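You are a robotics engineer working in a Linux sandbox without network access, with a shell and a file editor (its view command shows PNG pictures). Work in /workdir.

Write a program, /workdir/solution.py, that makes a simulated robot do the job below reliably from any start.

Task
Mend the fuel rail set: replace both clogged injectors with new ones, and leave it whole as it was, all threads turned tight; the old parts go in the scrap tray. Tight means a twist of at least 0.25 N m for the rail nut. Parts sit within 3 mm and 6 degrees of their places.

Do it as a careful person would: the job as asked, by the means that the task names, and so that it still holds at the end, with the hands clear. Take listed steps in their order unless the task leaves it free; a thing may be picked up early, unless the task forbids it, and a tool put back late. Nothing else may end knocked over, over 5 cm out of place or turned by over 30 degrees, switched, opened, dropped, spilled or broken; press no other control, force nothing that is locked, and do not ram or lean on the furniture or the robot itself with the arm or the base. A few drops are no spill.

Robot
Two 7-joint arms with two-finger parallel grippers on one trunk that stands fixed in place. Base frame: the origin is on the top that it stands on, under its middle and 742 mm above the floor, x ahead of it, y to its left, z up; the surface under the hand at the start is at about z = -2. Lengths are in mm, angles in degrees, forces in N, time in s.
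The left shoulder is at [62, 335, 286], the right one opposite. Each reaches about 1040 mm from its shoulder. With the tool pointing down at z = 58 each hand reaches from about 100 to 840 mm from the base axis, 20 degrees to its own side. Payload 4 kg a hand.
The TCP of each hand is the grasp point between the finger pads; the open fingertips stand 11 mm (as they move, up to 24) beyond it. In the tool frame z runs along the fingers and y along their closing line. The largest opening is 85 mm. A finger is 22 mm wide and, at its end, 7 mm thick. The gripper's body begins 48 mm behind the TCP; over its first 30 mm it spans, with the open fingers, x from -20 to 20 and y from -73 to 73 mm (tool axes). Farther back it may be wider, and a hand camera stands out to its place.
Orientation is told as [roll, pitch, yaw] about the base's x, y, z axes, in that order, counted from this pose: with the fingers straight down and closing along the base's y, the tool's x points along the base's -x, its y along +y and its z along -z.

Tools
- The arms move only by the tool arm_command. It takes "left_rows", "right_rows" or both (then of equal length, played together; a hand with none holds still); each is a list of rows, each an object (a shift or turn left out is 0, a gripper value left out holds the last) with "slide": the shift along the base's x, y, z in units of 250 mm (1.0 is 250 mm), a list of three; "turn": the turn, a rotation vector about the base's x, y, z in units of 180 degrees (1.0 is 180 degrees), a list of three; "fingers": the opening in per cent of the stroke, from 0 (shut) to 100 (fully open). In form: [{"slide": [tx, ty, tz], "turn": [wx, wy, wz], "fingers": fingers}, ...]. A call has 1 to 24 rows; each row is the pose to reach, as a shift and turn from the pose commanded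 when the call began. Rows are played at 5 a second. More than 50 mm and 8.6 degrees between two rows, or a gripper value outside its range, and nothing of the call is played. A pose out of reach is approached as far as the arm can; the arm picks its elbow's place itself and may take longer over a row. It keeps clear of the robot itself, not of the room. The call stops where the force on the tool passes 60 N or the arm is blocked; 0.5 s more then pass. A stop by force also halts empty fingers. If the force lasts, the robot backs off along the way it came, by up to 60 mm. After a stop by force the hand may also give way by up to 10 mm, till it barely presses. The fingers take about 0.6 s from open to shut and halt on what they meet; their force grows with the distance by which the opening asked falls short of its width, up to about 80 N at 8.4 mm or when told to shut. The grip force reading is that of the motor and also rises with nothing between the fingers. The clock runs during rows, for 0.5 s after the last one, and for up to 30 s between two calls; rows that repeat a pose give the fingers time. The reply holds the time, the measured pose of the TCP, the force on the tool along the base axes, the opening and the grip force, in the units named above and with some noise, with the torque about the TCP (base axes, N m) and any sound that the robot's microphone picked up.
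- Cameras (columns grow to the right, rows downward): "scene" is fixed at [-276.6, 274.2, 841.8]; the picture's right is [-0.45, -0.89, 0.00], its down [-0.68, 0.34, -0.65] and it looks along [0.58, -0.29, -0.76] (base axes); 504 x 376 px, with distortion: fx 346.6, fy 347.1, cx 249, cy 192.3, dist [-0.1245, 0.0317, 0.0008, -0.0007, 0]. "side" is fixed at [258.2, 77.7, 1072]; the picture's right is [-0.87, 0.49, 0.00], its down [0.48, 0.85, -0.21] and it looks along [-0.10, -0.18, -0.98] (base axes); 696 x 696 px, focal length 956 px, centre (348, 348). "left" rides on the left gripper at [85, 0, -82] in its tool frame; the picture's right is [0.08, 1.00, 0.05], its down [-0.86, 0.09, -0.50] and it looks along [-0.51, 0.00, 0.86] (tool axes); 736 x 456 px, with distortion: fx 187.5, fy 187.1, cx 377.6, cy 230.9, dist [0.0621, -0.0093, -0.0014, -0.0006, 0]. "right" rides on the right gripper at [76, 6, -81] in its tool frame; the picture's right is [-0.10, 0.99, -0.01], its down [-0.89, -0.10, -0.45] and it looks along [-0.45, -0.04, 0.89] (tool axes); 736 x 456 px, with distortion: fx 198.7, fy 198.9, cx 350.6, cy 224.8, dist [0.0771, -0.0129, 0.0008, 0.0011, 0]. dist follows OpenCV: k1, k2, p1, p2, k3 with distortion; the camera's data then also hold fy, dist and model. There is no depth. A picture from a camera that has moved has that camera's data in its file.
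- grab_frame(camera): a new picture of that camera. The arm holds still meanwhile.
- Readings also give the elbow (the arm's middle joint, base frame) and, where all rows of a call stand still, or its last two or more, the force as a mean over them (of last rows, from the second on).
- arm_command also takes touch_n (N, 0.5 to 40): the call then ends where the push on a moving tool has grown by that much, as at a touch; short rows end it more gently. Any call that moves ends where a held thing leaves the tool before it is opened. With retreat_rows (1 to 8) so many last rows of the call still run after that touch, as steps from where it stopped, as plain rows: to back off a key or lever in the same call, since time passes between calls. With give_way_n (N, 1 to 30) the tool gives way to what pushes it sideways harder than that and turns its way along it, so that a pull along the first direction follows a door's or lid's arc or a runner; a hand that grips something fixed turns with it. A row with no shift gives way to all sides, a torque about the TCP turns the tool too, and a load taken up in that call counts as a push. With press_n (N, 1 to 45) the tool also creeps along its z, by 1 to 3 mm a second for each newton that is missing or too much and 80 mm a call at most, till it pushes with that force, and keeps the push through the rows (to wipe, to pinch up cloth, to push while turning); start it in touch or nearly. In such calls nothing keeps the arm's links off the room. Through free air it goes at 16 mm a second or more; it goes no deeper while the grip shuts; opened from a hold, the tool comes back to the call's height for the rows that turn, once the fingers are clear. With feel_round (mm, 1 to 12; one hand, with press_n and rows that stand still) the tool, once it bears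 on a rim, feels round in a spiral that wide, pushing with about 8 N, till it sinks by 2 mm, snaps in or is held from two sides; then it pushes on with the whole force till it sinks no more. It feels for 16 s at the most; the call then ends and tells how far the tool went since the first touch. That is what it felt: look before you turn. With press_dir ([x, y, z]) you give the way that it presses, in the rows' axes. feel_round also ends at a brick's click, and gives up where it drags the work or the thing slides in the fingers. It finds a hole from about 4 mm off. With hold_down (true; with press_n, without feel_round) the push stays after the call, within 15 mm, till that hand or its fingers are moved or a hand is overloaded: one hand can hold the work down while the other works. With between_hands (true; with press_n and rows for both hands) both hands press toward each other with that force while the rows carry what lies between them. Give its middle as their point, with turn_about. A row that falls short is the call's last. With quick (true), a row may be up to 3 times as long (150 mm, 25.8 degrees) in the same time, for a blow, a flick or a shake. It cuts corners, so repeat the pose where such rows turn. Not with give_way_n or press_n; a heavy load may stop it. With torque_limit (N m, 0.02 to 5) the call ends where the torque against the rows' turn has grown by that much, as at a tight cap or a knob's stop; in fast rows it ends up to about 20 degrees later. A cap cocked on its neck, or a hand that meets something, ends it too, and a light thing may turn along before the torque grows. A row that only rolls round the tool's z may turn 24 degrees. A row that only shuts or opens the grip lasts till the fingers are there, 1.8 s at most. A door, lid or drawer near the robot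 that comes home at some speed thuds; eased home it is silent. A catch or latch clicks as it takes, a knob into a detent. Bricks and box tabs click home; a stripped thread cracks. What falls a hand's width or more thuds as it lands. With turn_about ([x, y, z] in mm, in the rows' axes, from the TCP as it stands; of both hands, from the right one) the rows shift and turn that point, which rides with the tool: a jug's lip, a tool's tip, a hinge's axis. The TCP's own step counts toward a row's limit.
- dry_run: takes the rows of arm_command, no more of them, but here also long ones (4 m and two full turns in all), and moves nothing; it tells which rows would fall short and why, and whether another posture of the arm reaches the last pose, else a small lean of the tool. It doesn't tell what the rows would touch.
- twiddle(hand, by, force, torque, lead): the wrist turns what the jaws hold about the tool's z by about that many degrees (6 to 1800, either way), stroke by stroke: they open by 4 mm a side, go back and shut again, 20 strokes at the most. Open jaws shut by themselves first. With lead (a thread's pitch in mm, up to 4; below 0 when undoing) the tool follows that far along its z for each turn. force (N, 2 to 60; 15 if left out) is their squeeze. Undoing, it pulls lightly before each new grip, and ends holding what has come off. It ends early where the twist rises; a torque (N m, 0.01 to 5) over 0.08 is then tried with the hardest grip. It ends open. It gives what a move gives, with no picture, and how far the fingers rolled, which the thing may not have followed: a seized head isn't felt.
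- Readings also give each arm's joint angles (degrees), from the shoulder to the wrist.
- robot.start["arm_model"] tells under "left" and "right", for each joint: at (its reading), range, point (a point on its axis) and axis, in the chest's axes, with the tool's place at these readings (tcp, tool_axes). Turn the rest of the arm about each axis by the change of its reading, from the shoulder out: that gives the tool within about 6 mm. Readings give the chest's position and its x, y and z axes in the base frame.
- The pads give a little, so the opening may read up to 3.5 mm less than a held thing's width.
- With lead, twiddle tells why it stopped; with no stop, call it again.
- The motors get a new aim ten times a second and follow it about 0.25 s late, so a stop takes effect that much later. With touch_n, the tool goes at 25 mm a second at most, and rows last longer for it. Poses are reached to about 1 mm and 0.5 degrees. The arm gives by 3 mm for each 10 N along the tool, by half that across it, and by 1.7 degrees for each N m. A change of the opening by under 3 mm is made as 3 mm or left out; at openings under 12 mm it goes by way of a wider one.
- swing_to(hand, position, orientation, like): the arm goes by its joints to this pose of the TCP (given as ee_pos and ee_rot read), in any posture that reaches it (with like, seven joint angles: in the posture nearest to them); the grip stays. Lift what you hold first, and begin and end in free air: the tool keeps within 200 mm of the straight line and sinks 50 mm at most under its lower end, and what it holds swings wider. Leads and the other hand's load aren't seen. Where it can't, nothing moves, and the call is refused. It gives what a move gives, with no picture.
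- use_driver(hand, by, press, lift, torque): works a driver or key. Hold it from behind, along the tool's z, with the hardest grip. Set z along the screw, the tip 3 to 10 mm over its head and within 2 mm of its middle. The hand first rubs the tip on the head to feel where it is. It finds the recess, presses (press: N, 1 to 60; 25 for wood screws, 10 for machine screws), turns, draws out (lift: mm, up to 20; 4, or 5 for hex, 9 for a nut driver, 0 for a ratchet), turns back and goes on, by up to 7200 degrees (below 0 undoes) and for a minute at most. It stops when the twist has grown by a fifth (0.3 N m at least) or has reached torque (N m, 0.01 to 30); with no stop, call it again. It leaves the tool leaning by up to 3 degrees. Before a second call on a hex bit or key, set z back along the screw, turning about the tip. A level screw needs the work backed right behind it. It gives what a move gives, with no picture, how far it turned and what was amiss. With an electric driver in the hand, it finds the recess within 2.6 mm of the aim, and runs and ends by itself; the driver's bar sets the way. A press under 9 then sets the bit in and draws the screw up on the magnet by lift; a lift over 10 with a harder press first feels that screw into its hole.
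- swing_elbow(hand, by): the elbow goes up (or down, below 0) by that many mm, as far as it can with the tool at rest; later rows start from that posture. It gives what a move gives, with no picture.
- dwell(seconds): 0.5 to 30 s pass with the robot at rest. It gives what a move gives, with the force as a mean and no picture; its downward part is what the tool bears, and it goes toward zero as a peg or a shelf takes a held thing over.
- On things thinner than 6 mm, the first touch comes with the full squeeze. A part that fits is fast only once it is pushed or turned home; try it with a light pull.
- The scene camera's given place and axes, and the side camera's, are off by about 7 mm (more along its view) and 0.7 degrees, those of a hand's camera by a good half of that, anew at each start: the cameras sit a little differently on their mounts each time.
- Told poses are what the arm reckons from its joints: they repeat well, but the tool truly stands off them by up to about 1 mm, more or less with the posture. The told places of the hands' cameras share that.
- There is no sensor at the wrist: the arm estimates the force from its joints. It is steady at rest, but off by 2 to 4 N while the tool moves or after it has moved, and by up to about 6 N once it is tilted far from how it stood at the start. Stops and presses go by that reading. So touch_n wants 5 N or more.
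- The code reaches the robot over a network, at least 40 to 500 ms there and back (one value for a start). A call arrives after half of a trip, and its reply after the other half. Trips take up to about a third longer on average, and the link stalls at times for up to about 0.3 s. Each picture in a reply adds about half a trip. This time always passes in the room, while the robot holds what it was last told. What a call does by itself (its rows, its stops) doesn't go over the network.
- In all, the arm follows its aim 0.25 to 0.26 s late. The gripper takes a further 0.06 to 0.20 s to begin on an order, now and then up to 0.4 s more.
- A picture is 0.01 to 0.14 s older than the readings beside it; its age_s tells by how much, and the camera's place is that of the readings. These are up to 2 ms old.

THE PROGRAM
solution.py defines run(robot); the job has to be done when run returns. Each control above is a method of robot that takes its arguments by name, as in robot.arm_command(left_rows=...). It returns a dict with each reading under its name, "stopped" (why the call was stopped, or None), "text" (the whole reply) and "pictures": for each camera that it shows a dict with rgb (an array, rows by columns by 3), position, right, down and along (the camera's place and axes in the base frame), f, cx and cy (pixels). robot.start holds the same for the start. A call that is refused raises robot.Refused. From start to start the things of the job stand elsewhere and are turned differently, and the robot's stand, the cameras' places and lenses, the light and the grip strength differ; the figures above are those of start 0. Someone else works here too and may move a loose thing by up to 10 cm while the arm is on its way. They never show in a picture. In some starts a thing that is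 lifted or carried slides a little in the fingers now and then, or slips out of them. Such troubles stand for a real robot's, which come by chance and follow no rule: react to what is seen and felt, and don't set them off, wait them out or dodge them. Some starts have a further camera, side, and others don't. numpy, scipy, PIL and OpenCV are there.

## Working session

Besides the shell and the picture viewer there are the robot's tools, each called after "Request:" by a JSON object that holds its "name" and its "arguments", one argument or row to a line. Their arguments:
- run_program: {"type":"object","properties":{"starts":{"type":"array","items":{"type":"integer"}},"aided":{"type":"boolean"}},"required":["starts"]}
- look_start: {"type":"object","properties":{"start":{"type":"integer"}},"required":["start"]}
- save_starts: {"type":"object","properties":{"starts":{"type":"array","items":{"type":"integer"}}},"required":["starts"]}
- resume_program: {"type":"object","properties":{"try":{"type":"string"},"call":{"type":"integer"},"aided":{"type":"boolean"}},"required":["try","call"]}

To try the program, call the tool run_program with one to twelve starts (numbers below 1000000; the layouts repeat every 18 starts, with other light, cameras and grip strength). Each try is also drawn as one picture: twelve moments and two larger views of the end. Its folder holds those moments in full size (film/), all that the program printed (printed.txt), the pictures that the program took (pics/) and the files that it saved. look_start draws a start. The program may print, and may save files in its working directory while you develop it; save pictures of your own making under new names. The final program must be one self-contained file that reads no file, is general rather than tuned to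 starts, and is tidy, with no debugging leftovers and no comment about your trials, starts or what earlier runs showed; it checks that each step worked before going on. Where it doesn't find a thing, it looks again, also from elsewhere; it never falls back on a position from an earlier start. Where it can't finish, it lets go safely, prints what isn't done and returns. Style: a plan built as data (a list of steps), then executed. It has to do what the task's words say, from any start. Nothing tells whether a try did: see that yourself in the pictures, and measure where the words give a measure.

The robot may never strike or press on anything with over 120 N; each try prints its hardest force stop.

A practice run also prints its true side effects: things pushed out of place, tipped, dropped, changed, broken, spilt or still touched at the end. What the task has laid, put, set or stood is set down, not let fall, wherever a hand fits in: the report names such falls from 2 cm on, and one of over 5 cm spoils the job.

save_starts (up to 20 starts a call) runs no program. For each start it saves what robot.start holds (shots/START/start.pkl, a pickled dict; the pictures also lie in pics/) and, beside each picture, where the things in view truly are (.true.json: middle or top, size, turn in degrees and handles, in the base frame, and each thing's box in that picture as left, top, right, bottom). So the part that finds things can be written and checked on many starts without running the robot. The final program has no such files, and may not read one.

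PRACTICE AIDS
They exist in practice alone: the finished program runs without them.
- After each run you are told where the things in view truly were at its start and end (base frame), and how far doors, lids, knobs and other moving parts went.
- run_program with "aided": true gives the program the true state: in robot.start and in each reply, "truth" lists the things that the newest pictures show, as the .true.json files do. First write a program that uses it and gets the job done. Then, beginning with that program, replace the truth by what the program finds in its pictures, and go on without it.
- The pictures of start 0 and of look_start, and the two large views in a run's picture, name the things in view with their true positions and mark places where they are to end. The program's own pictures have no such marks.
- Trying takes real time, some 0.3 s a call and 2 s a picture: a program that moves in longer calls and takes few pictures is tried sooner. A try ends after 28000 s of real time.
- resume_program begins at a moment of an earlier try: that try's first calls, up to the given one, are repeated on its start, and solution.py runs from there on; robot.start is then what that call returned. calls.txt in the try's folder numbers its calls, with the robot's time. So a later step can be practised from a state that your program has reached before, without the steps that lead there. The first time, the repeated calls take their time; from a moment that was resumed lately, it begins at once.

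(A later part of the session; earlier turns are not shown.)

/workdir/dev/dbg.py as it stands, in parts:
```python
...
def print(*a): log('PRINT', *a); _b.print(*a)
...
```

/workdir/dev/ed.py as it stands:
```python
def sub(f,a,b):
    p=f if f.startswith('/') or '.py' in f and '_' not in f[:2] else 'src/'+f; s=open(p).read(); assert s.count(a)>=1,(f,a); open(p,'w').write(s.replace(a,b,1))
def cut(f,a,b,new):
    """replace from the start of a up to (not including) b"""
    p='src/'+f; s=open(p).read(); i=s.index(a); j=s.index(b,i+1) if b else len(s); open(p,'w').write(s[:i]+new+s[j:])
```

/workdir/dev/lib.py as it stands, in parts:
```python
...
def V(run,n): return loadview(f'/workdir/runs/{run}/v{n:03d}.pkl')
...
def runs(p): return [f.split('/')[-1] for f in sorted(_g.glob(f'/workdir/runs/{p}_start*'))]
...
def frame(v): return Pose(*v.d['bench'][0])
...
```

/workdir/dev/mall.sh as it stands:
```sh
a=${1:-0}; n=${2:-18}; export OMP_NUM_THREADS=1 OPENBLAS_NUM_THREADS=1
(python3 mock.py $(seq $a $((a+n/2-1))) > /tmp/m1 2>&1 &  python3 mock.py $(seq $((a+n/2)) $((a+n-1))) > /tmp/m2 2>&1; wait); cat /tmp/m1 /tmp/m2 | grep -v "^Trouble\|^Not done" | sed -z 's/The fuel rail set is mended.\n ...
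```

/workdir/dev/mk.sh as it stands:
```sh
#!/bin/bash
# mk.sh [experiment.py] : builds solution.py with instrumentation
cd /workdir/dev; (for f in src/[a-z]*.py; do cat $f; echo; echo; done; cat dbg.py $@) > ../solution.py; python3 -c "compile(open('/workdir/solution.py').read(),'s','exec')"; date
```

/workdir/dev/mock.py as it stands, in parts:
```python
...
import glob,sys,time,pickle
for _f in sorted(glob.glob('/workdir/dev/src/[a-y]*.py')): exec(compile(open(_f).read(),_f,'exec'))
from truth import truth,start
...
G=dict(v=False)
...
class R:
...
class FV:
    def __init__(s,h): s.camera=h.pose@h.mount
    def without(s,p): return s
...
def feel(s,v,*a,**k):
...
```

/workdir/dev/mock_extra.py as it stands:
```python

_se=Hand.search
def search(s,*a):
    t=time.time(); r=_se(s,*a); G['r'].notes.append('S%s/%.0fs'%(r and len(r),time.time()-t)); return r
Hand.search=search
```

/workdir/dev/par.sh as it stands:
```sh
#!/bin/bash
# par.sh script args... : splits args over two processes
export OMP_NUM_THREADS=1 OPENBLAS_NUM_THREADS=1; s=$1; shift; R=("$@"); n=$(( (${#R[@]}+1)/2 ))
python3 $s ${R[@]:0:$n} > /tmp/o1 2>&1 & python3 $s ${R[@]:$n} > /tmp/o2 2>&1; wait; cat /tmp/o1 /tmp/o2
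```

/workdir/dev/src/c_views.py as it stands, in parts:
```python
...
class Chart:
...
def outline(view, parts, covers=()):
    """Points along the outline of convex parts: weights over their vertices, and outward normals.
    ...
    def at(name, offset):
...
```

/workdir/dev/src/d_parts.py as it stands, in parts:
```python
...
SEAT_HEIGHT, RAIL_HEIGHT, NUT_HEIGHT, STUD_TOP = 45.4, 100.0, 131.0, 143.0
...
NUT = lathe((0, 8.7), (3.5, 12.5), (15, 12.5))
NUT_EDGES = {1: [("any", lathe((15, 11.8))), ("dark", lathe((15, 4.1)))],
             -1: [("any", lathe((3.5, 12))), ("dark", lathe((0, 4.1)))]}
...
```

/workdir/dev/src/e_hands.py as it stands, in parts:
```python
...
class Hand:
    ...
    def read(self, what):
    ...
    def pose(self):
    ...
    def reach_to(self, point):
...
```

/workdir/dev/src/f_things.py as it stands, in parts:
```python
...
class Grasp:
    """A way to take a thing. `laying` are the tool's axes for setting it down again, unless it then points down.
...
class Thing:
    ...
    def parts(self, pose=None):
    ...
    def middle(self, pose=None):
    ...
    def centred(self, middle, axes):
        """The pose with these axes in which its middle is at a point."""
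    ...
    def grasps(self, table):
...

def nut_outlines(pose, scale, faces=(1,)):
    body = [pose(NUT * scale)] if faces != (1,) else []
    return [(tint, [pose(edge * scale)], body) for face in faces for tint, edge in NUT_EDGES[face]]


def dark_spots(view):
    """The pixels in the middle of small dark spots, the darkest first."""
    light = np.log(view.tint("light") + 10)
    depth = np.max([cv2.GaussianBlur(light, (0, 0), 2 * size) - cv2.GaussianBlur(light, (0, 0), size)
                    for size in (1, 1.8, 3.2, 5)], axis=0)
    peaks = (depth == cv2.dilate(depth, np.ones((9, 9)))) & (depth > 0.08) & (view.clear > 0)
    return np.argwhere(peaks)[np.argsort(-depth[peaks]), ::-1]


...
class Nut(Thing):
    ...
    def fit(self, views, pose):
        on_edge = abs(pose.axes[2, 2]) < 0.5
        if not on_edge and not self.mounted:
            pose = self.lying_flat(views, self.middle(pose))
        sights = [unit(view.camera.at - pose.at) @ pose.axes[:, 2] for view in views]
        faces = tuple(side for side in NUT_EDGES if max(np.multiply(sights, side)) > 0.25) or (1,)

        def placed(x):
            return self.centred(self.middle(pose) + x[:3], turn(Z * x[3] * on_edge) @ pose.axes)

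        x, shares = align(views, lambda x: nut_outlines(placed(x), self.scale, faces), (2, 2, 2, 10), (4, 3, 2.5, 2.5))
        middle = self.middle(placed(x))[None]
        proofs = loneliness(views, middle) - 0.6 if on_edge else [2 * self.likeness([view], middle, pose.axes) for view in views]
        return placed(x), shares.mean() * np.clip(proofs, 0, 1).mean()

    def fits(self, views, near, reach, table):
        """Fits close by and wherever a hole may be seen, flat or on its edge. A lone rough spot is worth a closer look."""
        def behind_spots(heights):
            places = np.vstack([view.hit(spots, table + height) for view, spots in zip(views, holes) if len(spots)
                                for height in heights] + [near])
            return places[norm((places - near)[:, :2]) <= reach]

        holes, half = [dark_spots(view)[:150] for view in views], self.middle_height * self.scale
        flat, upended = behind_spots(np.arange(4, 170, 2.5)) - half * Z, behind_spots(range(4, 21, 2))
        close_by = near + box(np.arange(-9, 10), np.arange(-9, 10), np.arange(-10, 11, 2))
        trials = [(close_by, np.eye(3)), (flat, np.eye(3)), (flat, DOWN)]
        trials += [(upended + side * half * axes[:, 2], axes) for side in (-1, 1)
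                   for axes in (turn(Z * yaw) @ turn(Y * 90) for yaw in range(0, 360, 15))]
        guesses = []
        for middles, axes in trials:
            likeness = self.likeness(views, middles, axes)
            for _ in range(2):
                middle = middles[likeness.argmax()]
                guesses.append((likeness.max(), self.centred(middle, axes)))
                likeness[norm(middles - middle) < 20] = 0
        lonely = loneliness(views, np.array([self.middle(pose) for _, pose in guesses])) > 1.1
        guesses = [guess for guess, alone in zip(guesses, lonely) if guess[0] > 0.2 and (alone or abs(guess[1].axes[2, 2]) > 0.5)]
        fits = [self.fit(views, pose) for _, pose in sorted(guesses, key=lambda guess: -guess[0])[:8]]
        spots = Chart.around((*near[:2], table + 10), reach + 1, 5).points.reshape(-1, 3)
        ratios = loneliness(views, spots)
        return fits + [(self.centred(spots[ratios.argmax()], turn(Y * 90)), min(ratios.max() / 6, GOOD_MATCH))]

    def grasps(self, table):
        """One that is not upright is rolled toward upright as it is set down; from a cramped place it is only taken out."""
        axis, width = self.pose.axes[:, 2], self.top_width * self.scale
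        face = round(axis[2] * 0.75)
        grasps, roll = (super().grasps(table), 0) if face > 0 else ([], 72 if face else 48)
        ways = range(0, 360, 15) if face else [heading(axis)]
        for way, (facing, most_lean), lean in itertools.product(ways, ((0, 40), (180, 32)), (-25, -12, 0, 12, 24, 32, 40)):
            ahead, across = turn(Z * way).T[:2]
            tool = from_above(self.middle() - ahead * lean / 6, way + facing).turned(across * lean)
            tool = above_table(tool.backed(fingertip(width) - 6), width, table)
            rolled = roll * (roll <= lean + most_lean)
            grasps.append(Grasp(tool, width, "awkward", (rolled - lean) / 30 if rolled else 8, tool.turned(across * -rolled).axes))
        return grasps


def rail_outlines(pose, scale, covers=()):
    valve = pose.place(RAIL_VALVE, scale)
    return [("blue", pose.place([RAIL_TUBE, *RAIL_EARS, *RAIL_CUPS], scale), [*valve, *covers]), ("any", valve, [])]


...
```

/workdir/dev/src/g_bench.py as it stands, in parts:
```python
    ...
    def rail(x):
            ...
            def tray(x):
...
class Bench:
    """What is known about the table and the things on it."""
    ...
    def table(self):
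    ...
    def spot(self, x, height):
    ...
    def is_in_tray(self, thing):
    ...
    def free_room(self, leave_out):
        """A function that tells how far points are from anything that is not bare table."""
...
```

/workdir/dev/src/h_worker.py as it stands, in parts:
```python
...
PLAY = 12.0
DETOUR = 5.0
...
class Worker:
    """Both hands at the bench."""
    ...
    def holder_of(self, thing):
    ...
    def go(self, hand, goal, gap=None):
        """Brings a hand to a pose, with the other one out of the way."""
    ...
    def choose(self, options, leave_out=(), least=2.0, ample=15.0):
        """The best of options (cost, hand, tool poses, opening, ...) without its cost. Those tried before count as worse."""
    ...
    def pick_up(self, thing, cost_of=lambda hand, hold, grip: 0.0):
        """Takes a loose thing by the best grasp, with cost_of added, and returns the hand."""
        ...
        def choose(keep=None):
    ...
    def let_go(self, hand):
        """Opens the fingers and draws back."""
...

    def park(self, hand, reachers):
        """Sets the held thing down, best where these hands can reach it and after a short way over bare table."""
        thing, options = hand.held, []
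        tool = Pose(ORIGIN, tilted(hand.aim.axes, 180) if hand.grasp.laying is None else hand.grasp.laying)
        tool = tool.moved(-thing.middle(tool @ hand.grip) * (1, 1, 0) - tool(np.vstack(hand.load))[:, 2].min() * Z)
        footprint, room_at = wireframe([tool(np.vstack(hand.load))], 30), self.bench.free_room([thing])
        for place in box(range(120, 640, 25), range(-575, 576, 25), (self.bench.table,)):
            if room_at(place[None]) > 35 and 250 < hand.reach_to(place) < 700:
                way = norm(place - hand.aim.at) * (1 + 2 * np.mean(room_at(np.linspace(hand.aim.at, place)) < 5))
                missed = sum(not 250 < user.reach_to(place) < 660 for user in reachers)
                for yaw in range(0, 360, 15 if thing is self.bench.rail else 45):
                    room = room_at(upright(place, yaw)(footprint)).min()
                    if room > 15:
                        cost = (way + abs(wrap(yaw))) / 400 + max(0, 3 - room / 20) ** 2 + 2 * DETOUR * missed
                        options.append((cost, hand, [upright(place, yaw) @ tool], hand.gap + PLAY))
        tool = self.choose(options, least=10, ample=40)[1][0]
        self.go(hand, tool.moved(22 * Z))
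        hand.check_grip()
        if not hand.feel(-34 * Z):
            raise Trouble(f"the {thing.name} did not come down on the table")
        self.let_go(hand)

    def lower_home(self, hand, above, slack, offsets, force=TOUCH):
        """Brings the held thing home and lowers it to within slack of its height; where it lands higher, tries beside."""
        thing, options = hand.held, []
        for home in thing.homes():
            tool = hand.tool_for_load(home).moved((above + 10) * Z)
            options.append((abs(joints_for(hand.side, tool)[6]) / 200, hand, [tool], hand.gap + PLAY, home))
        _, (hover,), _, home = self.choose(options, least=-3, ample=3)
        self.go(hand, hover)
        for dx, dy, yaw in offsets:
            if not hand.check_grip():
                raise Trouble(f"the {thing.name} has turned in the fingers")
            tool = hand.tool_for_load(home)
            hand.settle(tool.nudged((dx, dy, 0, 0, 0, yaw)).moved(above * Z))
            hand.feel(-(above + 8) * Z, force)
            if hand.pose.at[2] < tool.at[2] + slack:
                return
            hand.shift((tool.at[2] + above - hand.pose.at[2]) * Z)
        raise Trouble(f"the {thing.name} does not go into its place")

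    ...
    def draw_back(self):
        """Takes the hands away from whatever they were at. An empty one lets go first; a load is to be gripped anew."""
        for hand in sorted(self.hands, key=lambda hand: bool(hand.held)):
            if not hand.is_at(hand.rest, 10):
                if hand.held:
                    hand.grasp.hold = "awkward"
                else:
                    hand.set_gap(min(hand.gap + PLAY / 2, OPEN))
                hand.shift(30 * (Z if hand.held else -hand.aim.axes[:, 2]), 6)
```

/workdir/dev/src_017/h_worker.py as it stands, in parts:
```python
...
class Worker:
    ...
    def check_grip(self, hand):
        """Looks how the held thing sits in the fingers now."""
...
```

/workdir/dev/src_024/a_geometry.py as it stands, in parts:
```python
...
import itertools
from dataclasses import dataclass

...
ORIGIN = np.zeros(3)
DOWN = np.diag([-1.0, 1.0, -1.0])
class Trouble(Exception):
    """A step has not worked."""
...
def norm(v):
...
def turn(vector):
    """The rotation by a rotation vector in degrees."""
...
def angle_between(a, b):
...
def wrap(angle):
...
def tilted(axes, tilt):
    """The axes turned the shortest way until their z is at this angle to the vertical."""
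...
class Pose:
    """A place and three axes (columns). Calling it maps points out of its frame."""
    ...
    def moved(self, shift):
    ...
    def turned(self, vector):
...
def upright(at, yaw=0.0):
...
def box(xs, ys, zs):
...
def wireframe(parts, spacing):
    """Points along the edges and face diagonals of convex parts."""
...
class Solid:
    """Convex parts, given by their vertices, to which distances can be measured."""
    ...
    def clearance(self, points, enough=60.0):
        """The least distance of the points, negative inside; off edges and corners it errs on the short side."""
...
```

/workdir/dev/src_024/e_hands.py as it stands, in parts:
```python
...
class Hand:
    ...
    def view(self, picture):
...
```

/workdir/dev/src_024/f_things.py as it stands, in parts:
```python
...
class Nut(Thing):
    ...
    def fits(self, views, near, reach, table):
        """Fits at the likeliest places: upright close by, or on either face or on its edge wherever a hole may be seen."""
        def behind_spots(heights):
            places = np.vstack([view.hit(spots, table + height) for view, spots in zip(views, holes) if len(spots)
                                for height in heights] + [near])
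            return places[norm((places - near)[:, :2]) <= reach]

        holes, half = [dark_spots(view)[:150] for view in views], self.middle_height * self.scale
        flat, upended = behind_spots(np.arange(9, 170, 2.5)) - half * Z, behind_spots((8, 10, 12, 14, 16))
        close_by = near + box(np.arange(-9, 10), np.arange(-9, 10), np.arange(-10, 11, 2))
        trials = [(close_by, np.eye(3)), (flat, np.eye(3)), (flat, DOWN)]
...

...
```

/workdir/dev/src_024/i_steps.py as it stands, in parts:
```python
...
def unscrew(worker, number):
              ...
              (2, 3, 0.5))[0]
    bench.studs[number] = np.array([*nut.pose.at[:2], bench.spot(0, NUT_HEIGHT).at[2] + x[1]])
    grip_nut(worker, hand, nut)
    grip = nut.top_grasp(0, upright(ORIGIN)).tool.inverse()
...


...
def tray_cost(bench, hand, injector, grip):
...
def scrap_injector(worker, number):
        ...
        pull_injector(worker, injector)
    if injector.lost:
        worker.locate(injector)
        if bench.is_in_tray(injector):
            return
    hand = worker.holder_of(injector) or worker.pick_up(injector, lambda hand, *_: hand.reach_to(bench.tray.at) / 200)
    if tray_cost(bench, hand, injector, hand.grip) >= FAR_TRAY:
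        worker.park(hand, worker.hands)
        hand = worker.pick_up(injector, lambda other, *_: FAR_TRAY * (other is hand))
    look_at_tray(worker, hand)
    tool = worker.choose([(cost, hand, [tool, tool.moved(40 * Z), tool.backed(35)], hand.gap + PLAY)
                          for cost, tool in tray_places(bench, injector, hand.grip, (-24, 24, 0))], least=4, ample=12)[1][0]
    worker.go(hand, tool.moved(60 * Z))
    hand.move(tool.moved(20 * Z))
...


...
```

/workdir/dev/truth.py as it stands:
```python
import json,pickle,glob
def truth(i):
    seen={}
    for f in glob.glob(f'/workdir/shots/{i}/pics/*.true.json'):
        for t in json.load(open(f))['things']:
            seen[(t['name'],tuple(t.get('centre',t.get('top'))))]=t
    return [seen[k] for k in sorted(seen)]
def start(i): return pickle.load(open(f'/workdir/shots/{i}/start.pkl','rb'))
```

```bash
cd /workdir/dev && cat > /tmp/p.py <<'E'
import sys; sys.path.insert(0,'/workdir/dev')
from ed import *
cut('f_things.py','            rolled = roll *','def rail_outlines','''            if 0 < roll <= lean + most_lean:
                grasps.append(Grasp(tool, width, "awkward", (roll - lean) / 30, tool.turned(across * -roll).axes))
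            grasps += [Grasp(tool @ upright((aside, 0, -3)), width, "awkward", 8 + abs(aside) / 7, tool.axes) for aside in (-7, 0, 7)]
        return grasps


''')
sub('f_things.py','ways = range(0, 360, 15) if face','ways = range(0, 360, 20) if face')
cut('f_things.py','def nut_outlines','def dark_spots','''def nut_outlines(pose, scale, faces=(1,)):
    """The edges of these faces and, of a nut on its edge, the whole body's outline."""
    body = [pose(NUT * scale)] * bool(abs(pose.axes[2, 2]) < 0.5)
    return [(tint, [pose(edge * scale)], body) for face in faces for tint, edge in NUT_EDGES[face]] + [("any", body, [])] * len(body)


''')
cut('h_worker.py','    def park(','    def lower_home','''    def park(self, hand, reachers):
        """Sets the held thing down, best where these hands can reach it and after a short way over bare table."""
        thing, options = hand.held, []
        tool = Pose(ORIGIN, tilted(hand.aim.axes, 180) if hand.grasp.laying is None else hand.grasp.laying)
        tool = tool.moved(-thing.middle(tool @ hand.grip) * (1, 1, 0) - tool(np.vstack(hand.load))[:, 2].min() * Z)
        next_grasp = min(replace(thing, pose=tool @ hand.grip).grasps(0), key=lambda grasp: grasp.cost)
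        tools = [tool, next_grasp.tool] if next_grasp.hold == "awkward" else [tool]
        footprint, room_at = wireframe([tool(np.vstack(hand.load))], 30), self.bench.free_room([thing])
        for place in box(range(120, 640, 25), range(-575, 576, 25), (self.bench.table,)):
            if room_at(place[None]) > 35 and 250 < hand.reach_to(place) < 700:
                way = norm(place - hand.aim.at) * (1 + 2 * np.mean(room_at(np.linspace(hand.aim.at, place)) < 5))
                missed = sum(not 250 < user.reach_to(place) < 660 for user in reachers)
                for yaw in range(0, 360, 15 if thing is self.bench.rail else 45):
                    room = room_at(upright(place, yaw)(footprint)).min()
                    if room > 15:
                        cost = (way + abs(wrap(yaw))) / 400 + max(0, 3 - room / 20) ** 2 + 2 * DETOUR * missed
                        options.append((cost, hand, [upright(place, yaw) @ tool for tool in tools], hand.gap + PLAY))
        tool = self.choose(options, least=10, ample=40)[1][0]
        self.go(hand, tool.moved(22 * Z))
        hand.check_grip()
        if not hand.feel(-45 * Z):
            raise Trouble(f"the {thing.name} did not come down on the table")
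        self.let_go(hand)

''')
sub('a_geometry.py','import dataclass','import dataclass, replace')
sub('h_worker.py','''                    hand.grasp.hold = "awkward"''','''                    hand.grasp.hold, hand.grasp.laying = "awkward", None''')
cut('i_steps.py','''    if injector.lost:
        worker.locate''','    if tray_cost(bench, hand, injector, hand.grip)','''    try:
        hand = worker.holder_of(injector) or worker.pick_up(injector, lambda hand, *_: hand.reach_to(bench.tray.at) / 200)
    except NoRoom:
        if bench.is_in_tray(injector):
            print("A clogged injector has fallen into the tray, where no hand fits round it.")
            return
        raise
''')
E
python3 /tmp/p.py; cat > t16.py <<'E'
import sys; A=sys.argv[1:]; sys.argv=['x']
src=open('mock.py').read().split("if __name__")[0]; exec(src)
i=int(A[0]); G.update(i=i,log=[],r=R(i),v=False); w=Worker(G['r']); w.bench=Bench([]); b=w.bench; nut=b.nuts[0]; nut.mounted=False
rng=np.random.default_rng(i)
for k in range(14):
    c=np.array([rng.uniform(120,550),rng.uniform(-500,500),b.table+7])
    A=DOWN if k%2==0 else turn(Z*rng.uniform(0,360))@turn(Y*90); c[2]+=4.6*(k%2)
    if Solid(b.parts([nut])).clearance(c[None])<15: continue
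    nut.pose=nut.centred(c,A); w.tried.clear(); o=[c.round(),'inv' if k%2==0 else 'edge']
    try:
        for _ in range(5):
            h=w.pick_up(nut); o+=['|',h.name[0],'lean %.0f'%angle_between(h.aim.axes[:,2],-Z),G['log'][-1].split()[2]]; w.park(h,[w.hands[0]]); tilt=angle_between(nut.pose.axes[:,2],Z); o+=[G['log'][-1].split()[2],nut.middle()[:2].round(),'tilt %.0f'%tilt]
            if tilt<60: break
            nut.pose=nut.centred(nut.middle(),tilted(nut.pose.axes,90 if tilt<120 else 180))
    except Trouble as e:
        o+=[e]
        for h in w.hands: h.held=None
    print(*o)
E
time ./par.sh t16.py 8 9;  ./par.sh t21.py 024_start54 024_start63 | grep -E "^(WEAK|MISS|FALSE|Trace|  )|^ok.*/90" | sed 's/  */ /g' | grep -v "far m0.55"
```

```text
Traceback (most recent call last):
  File "/workdir/dev/t16.py", line 12, in <module>
    h=w.pick_up(nut); o+=['|',h.name[0],'lean %.0f'%angle_between(h.aim.axes[:,2],-Z),G['log'][-1].split()[2]]; w.park(h,[w.hands[0]]); tilt=angle_between(nut.pose.axes[:,2],Z); o+=[G['log'][-1].split()[2],nut.middle()[:2].round(),'tilt %.0f'%tilt]
  File "/workdir/dev/src/h_worker.py", line 172, in pick_up
    views = self.locate(thing)
  File "/workdir/dev/src/h_worker.py", line 137, in locate
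    views = self.look_at(place, distances, self.hands, thing)
  File "/workdir/dev/src/h_worker.py", line 125, in look_at
    views.append(self.look(hand, thing))
                 ~~~~~~~~~^^^^^^^^^^^^^
  File "/workdir/dev/src/h_worker.py", line 99, in look
    view.empty = view.without(self.surroundings(thing)).clear
                 ^^^^^^^^^^^^^^^^^^^^^^^^^^^^^^^^^^^^^^^^^^^^
AttributeError: 'FV' object has no attribute 'clear'
Traceback (most recent call last):
  File "/workdir/dev/t16.py", line 12, in <module>
    h=w.pick_up(nut); o+=['|',h.name[0],'lean %.0f'%angle_between(h.aim.axes[:,2],-Z),G['log'][-1].split()[2]]; w.park(h,[w.hands[0]]); tilt=angle_between(nut.pose.axes[:,2],Z); o+=[G['log'][-1].split()[2],nut.middle()[:2].round(),'tilt %.0f'%tilt]
  File "/workdir/dev/src/h_worker.py", line 172, in pick_up
    views = self.locate(thing)
  File "/workdir/dev/src/h_worker.py", line 137, in locate
    views = self.look_at(place, distances, self.hands, thing)
  File "/workdir/dev/src/h_worker.py", line 125, in look_at
    views.append(self.look(hand, thing))
                 ~~~~~~~~~^^^^^^^^^^^^^
  File "/workdir/dev/src/h_worker.py", line 99, in look
    view.empty = view.without(self.surroundings(thing)).clear
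                 ^^^^^^^^^^^^^^^^^^^^^^^^^^^^^^^^^^^^^^^^^^^^
AttributeError: 'FV' object has no attribute 'clear'
ok 54 84 far m0.67 [441. 490. 5.] err [ 0.7 1.5 -4.8] t90/90 ax29/-58 lone 1.6 1.4
ok 54 132 far m0.57 [447. 489. 17.] err [7.3 0.5 7.1] t90/90 ax34/-58 lone 4.4 4.1
ok 54 134 far m0.83 [439. 487. 7.] err [-0.6 -1.3 -2.7] t90/90 ax32/-58 lone 2.9 2.9
ok 63 18 m0.64 [ 520. -328. 4.] err [-1. 0.8 0.1] t90/90 ax87/0 lone 3.4 3.7
ok 63 21 m0.65 [ 496. -325. 5.] err [-0.1 0.5 0.8] t90/90 ax83/-4 lone 3.6 3.9
WEAK 63 23 m0.55 [ 498. -326. 0.] err [ 1.9 -0.5 -3.6] t90/90 ax0/-4 lone 6.5 5.5
WEAK 63 26 m0.75 [ 495. -347. -3.] err [-0.9 3.6 -6.8] t90/90 ax87/-4 lone 4.5 4.8
WEAK 63 29 m0.71 [ 494. -372. -2.] err [-1.3 3.6 -5.6] t90/90 ax88/-4 lone 5.5 4.9
real	0m0.813s
user	0m1.356s
sys	0m0.128s
```

```bash
cd /workdir/dev && sed -i 's/    def __init__(s,h): s.camera=h.pose@h.mount/    def __init__(s,h): s.camera=h.pose@h.mount; s.clear=1/' mock.py && cat > t17.py <<'E'
from lib import *
for r in runs('023')+runs('024'):
    d=V(r,9).d; F=Pose(*d['bench'][0]); s=d['bench'][1]; T=d['truth']
    N=[np.array(t['centre']) for t in T if t['name']=='rail nut']; rail=[t for t in T if t['name']=='fuel rail'][0]; ts=rail['size'][0]/339 if len(N)<2 else norm((N[0]-N[1])[:2])/316
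    print(r,'scale %.3f %.3f'%(s,ts),'rail err',(F(123*s*Z)-rail['centre']).round(1),'table err %.1f'%(F.at[2]-(rail['centre'][2]-123*ts)))
E
python3 t17.py; time ./par.sh t16.py 8 9
```

```text
023_start37 scale 0.955 0.949 rail err [0.8 2.4 1. ] table err 0.3
023_start38 scale 0.930 0.933 rail err [ 0.1 -1.3  4. ] table err 4.3
023_start40 scale 0.930 0.928 rail err [-0.6 -0.4  3. ] table err 2.7
023_start41 scale 0.931 0.927 rail err [-1.1 -0.6 -0.6] table err -1.1
023_start42 scale 1.012 1.008 rail err [ 0.2 -0.8 -5.1] table err -5.6
023_start43 scale 0.930 0.934 rail err [-0.3 -2.   3.1] table err 3.6
023_start44 scale 0.930 0.930 rail err [ 0.  -0.6 -1.7] table err -1.7
023_start46 scale 0.925 0.928 rail err [ 2.2 -0.2 -0.6] table err -0.2
023_start47 scale 1.063 1.060 rail err [ 1.4 -1.1 -2.7] table err -3.1
023_start48 scale 0.934 0.944 rail err [-0.7 -0.6  4.4] table err 5.7
023_start51 scale 1.038 1.038 rail err [ 1.2 -1.2 -0.8] table err -0.7
023_start52 scale 1.067 1.061 rail err [-0.3  0.4  0. ] table err -0.8
024_start54 scale 0.955 0.954 rail err [ 1.7  0.2 -0.1] table err -0.2
024_start55 scale 0.942 0.949 rail err [ 0.6 -0.   4.6] table err 5.6
024_start56 scale 0.934 0.933 rail err [ 0.6  0.5 -2. ] table err -2.1
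024_start57 scale 1.065 1.069 rail err [-0.5 -1.3  0.6] table err 1.1
024_start58 scale 0.934 0.928 rail err [-1.4  1.7 -7. ] table err -7.8
024_start59 scale 0.930 0.927 rail err [-0.4  0.2 -1.7] table err -2.0
024_start60 scale 1.003 1.008 rail err [ 1.8 -1.5  1. ] table err 1.6
024_start61 scale 0.922 0.934 rail err [-1.5 -1.2  5.6] table err 7.0
024_start62 scale 0.936 0.930 rail err [ 1.1 -1.2 -4.1] table err -4.8
024_start63 scale 0.936 0.940 rail err [-1.3 -0.8 -2.5] table err -2.0
[261. 487.   2.] inv | r lean 40 c0.1 there is no pose with room enough
[257. 289.   6.] edge | r lean 40 c-0.7 c0.5 [170. 100.] tilt 42
[ 280. -393.    6.] edge | r lean 25 c7.0 there is no pose with room enough
[ 224. -243.    2.] inv | l lean 32 c0.3 there is no pose with room enough
[ 199. -306.    6.] edge | l lean 0 c8.0 there is no pose with room enough
[374. 104.   6.] edge | r lean 0 c7.0 there is no pose with room enough
[ 198. -105.    2.] inv | l lean 32 c0.3 there is no pose with room enough
[ 381. -277.    2.] inv | l lean 0 c7.0 there is no pose with room enough
[ 178. -171.    6.] edge | l lean 32 c-0.2 c0.2 [ 170. -125.] tilt 42
[379. 278.   5.] edge | l lean 25 c7.0 there is no pose with room enough
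[514. 360.  -0.] inv | r lean 40 c0.1 there is no pose with room enough
[ 515. -473.    5.] edge | r lean 25 c7.0 there is no pose with room enough
[ 329. -435.   -0.] inv | l lean 40 c0.1 there is no pose with room enough
[122. 331.   5.] edge | r lean 24 c7.0 there is no pose with room enough
[545. 486.   5.] edge | l lean 32 c-0.5 c0.1 [545. 475.] tilt 42
[358. 423.   5.] edge | l lean 32 c-0.5 c0.5 [495. 425.] tilt 42
[279. 106.  -0.] inv there is no pose with room enough
[325. 293.   5.] edge | l lean 32 c-0.5 c0.6 [495. 400.] tilt 42
real	0m13.152s
user	0m23.679s
sys	0m0.115s
```

```bash
cd /workdir/dev && cat > /tmp/p.py <<'E'
import sys; sys.path.insert(0,'/workdir/dev')
from ed import *
cut('f_things.py','        for way, (facing, most_lean), lean in','            ahead, across = turn(Z * way).T','''        for way, (facing, least, most), lean in itertools.product(ways, ((0, -40, 32), (180, -32, 40)), (-24, -12, 0, 12, 24, 32, 40)):
''')
cut('f_things.py','            if 0 < roll <= lean','            grasps += [Grasp(tool @','''            if roll and least + roll <= lean <= most:
                grasps.append(Grasp(tool, width, "awkward", max(lean, roll - lean) / 30, tool.turned(across * -roll).axes))
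''')
sub('f_things.py','behind_spots(np.arange(4, 170, 2.5)) - half * Z, behind_spots(range(4, 21, 2))','behind_spots(np.arange(9, 170, 2.5)) - half * Z, behind_spots((10, 12, 14))')
sub('i_steps.py','''    bench.studs[number] = np.array([*nut.pose.at[:2], bench.spot(0, NUT_HEIGHT).at[2] + x[1]])
''','''    bench.frame, bench.rail.pose = bench.frame.moved(x[1] * Z), bench.rail.pose.moved(x[1] * Z)
    bench.studs[number] = np.array([*nut.pose.at[:2], bench.spot(0, NUT_HEIGHT).at[2]])
''')
E
python3 /tmp/p.py; time ./par.sh t16.py 8 9;  ./par.sh t21.py 024_start59 024_start63 | sed 's/  */ /g' | grep -v "far m0.55"
```

```text
[261. 487.   2.] inv | l lean 32 c0.3 c2.1 [595. 350.] tilt 108 | l lean 24 c-0.2 c0.3 [595. 375.] tilt 42
[257. 289.   6.] edge | l lean 24 c-0.2 c1.2 [570. 375.] tilt 42
[ 280. -393.    6.] edge | r lean 24 c7.0 c2.1 [145.  75.] tilt 90 | r lean 24 c-0.2 c0.6 [170. 100.] tilt 42
[ 224. -243.    2.] inv | l lean 32 c0.3 c4.0 [595. 325.] tilt 108 | l lean 24 c-0.2 c0.3 [595. 325.] tilt 42
[ 199. -306.    6.] edge | l lean 0 c8.0 c0.5 [ 145. -125.] tilt 90 | l lean 24 c-0.2 c0.4 [ 170. -200.] tilt 42
[374. 104.   6.] edge | r lean 0 c7.0 c0.6 [420. 250.] tilt 90 | r lean 24 c-0.2 c0.3 [445. 250.] tilt 42
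[ 198. -105.    2.] inv | l lean 32 c0.3 c3.0 [620. 325.] tilt 108 | l lean 24 c-0.2 c0.3 [595. 325.] tilt 42
[ 381. -277.    2.] inv | l lean 0 c7.0 c1.8 [ 170. -225.] tilt 180 | r lean 32 c0.3 c2.5 [420. 250.] tilt 108 | l lean 24 c-0.2 c0.5 [545. 225.] tilt 42
[ 178. -171.    6.] edge | l lean 24 c-0.2 c0.2 [ 170. -100.] tilt 42
[379. 278.   5.] edge | l lean 24 c7.0 c0.7 [395. 450.] tilt 90 | r lean 24 c-0.1 c2.3 [120.  75.] tilt 42
[514. 360.  -0.] inv | l lean 32 c0.3 c1.1 [570. 525.] tilt 108 | l lean 24 c-0.2 c0.2 [570. 525.] tilt 42
[ 515. -473.    5.] edge | r lean 24 c7.0 c11.1 [ 495. -400.] tilt 90 | r lean 32 c0.3 c3.0 [120.  75.] tilt 42
[ 329. -435.   -0.] inv | l lean 40 c0.3 c3.6 [420. 475.] tilt 108 | l lean 24 c-0.2 c0.5 [520. 525.] tilt 42
[122. 331.   5.] edge | r lean 24 c7.0 c1.6 [120.  75.] tilt 90 | r lean 24 c0.8 c11.0 [120. 175.] tilt 42
[545. 486.   5.] edge | l lean 24 c-0.2 c0.2 [570. 475.] tilt 42
[358. 423.   5.] edge | l lean 24 c-0.2 c0.7 [545. 500.] tilt 42
[279. 106.  -0.] inv there is no pose with room enough
[325. 293.   5.] edge | l lean 24 c-0.2 c0.7 [545. 425.] tilt 42
ok 59 13 far m1.00 [455. 375. -1.] err [ 0.3 -0. -3.6] t0/0 ax0/95 lone 6.2 8.4
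ok 59 15 m1.00 [455. 375. 2.] err [-0.4 0.3 -0.5] t0/0 ax0/95 lone 5.4 5.5
ok 59 24 far m0.91 [113. 252. -2.] err [-0.9 1. -4.6] t180/180 ax0/144 lone 4.7 5.7
ok 59 26 m0.82 [113. 251. 1.] err [-0.6 0. -2.2] t180/180 ax0/144 lone 2.1 3.2
ok 59 29 m0.84 [114. 251. 1.] err [-0.3 0.1 -1.7] t180/180 ax0/144 lone 2.8 2.4
ok 59 32 m0.87 [114. 252. 0.] err [-0.2 0.5 -2.7] t180/180 ax0/144 lone 1.6 1.7
ok 59 35 m0.87 [114. 251. 1.] err [-0.2 -0.1 -1.8] t180/180 ax0/144 lone 2.6 3.0
ok 59 38 m0.94 [114. 251. 2.] err [-0. 0.3 -1. ] t180/180 ax0/144 lone 5.5 4.7
ok 59 41 m0.80 [114. 252. -1.] err [-0.3 1.2 -3.6] t180/180 ax0/144 lone 2.9 2.6
ok 59 44 m0.88 [113. 251. 1.] err [-0.5 0.4 -2. ] t180/180 ax0/144 lone 2.2 2.5
ok 63 13 far m0.86 [201. 191. -3.] err [ 0.3 1.8 -3.5] t180/180 ax0/97 lone 0.8 0.6
ok 63 15 m0.60 [199. 189. -3.] err [-1.6 0.5 -3.4] t180/180 ax0/97 lone 0.8 0.6
ok 63 18 m0.60 [ 520. -328. 3.] err [-1.3 1.2 -0.6] t90/90 ax88/0 lone 3.5 3.7
WEAK 63 21 m0.55 [ 495. -326. 0.] err [-1.3 0. -3.6] t90/90 ax0/-4 lone 4.5 3.9
WEAK 63 23 m0.55 [ 498. -326. 0.] err [ 1.9 -0.5 -3.6] t90/90 ax0/-4 lone 6.5 5.5
ok 63 26 m0.71 [ 495. -350. 3.] err [-0.6 0.5 -0.7] t90/90 ax87/-4 lone 5.0 4.8
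WEAK 63 29 m0.55 [ 495. -376. 0.] err [-0.3 0.5 -3.6] t90/90 ax0/-4 lone 5.9 4.9
real	0m18.939s
user	0m32.696s
sys	0m0.138s
```

```bash
cd /workdir/dev && python3 - <<'E'
from ed import *
sub('f_things.py','behind_spots((10, 12, 14))','behind_spots((8, 10, 12, 14, 16))')
sub('f_things.py','return placed(x), shares.mean() * np.clip','return placed(x), shares[:2 * len(faces)].mean() * np.clip')
E
./par.sh t21.py 024_start61 024_start63 | sed 's/  */ /g' | grep -v "far m0.55"; time bash mall.sh
```

```text
ok 61 13 far m0.81 [288. 223. -4.] err [-1.8 -0.7 -4.9] t180/180 ax0/-103 lone 10.1 6.0
ok 61 15 m0.86 [289. 224. -2.] err [-1.2 -0.2 -3.2] t180/180 ax0/-103 lone 4.1 3.9
ok 63 13 far m0.86 [201. 191. -3.] err [ 0.3 1.8 -3.5] t180/180 ax0/97 lone 0.8 0.6
ok 63 15 m0.60 [199. 189. -3.] err [-1.6 0.5 -3.4] t180/180 ax0/97 lone 0.8 0.6
ok 63 18 m0.71 [ 520. -328. 3.] err [-1.3 1.2 -0.6] t90/90 ax88/0 lone 3.5 3.7
ok 63 21 m0.60 [ 499. -325. 2.] err [ 2.7 1.4 -2.3] t90/90 ax74/-4 lone 4.1 3.9
ok 63 23 m0.67 [ 496. -325. 3.] err [-0.4 1. -0.9] t90/90 ax85/-4 lone 6.2 5.5
ok 63 26 m0.83 [ 496. -350. 3.] err [-0.3 0.8 -1.5] t90/90 ax85/-4 lone 5.1 4.8
ok 63 29 m0.72 [ 494. -375. 2.] err [-0.7 1.4 -1.5] t90/90 ax85/-4 lone 5.2 4.9
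0 ok sim 1107 cpu 17 S49/0s S51/3s r:side r25 r:side r4
1 ok sim 1117 cpu 13 l:side r14 S18/0s r:side r4 S21/0s
2 ok sim 1085 cpu 13 ELBOW ELBOW ELBOW l:side r8 l:side r20 S30/0s S26/0s
3 ok sim 1115 cpu 13 l:side r26 r:side r22
4 ok sim 1147 cpu 13 r:side r22 r:side r5 S24/0s S20/0s
5 ok sim 1133 cpu 13 S36/0s r:side r31 l:side r9
6 ok sim 1135 cpu 13 S33/0s r:side r6 r:side r26
7 ok sim 1212 cpu 16 S30/0s r:awkward r13 l:side r18 S39/0s r:side r32 S43/0s
8 ok sim 1122 cpu 13 r:side r3 r:side r55
9 ok sim 1198 cpu 16 ELBOW ELBOW ELBOW S32/0s r:awkward r21 S26/0s l:side r9 l:side r28 S41/0s
10 ok sim 1125 cpu 13 l:side r14 r:side r9
11 ok sim 1101 cpu 13 r:side r30 l:side r6
12 ok sim 1124 cpu 13 r:side r34 S35/0s r:side r25 S21/0s
13 ok sim 1092 cpu 11 S25/0s S37/0s S32/0s r:side r11
14 ok sim 1146 cpu 14 S44/0s S35/0s r:side r1 r:side r6 S30/0s S23/0s S23/0s
15 ok sim 1113 cpu 13 r:side r31 r:side r36
16 ok sim 1111 cpu 13 l:side r7 r:side r4 S21/0s
17 ok sim 1161 cpu 14 S34/0s S33/0s l:side r3 r:side r24 S45/0s S35/0s S35/0s
real	2m5.917s
user	4m5.336s
sys	0m0.452s
```

```bash
cd /workdir/dev && ./mk.sh e22.py
```

```text
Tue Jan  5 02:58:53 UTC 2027
```

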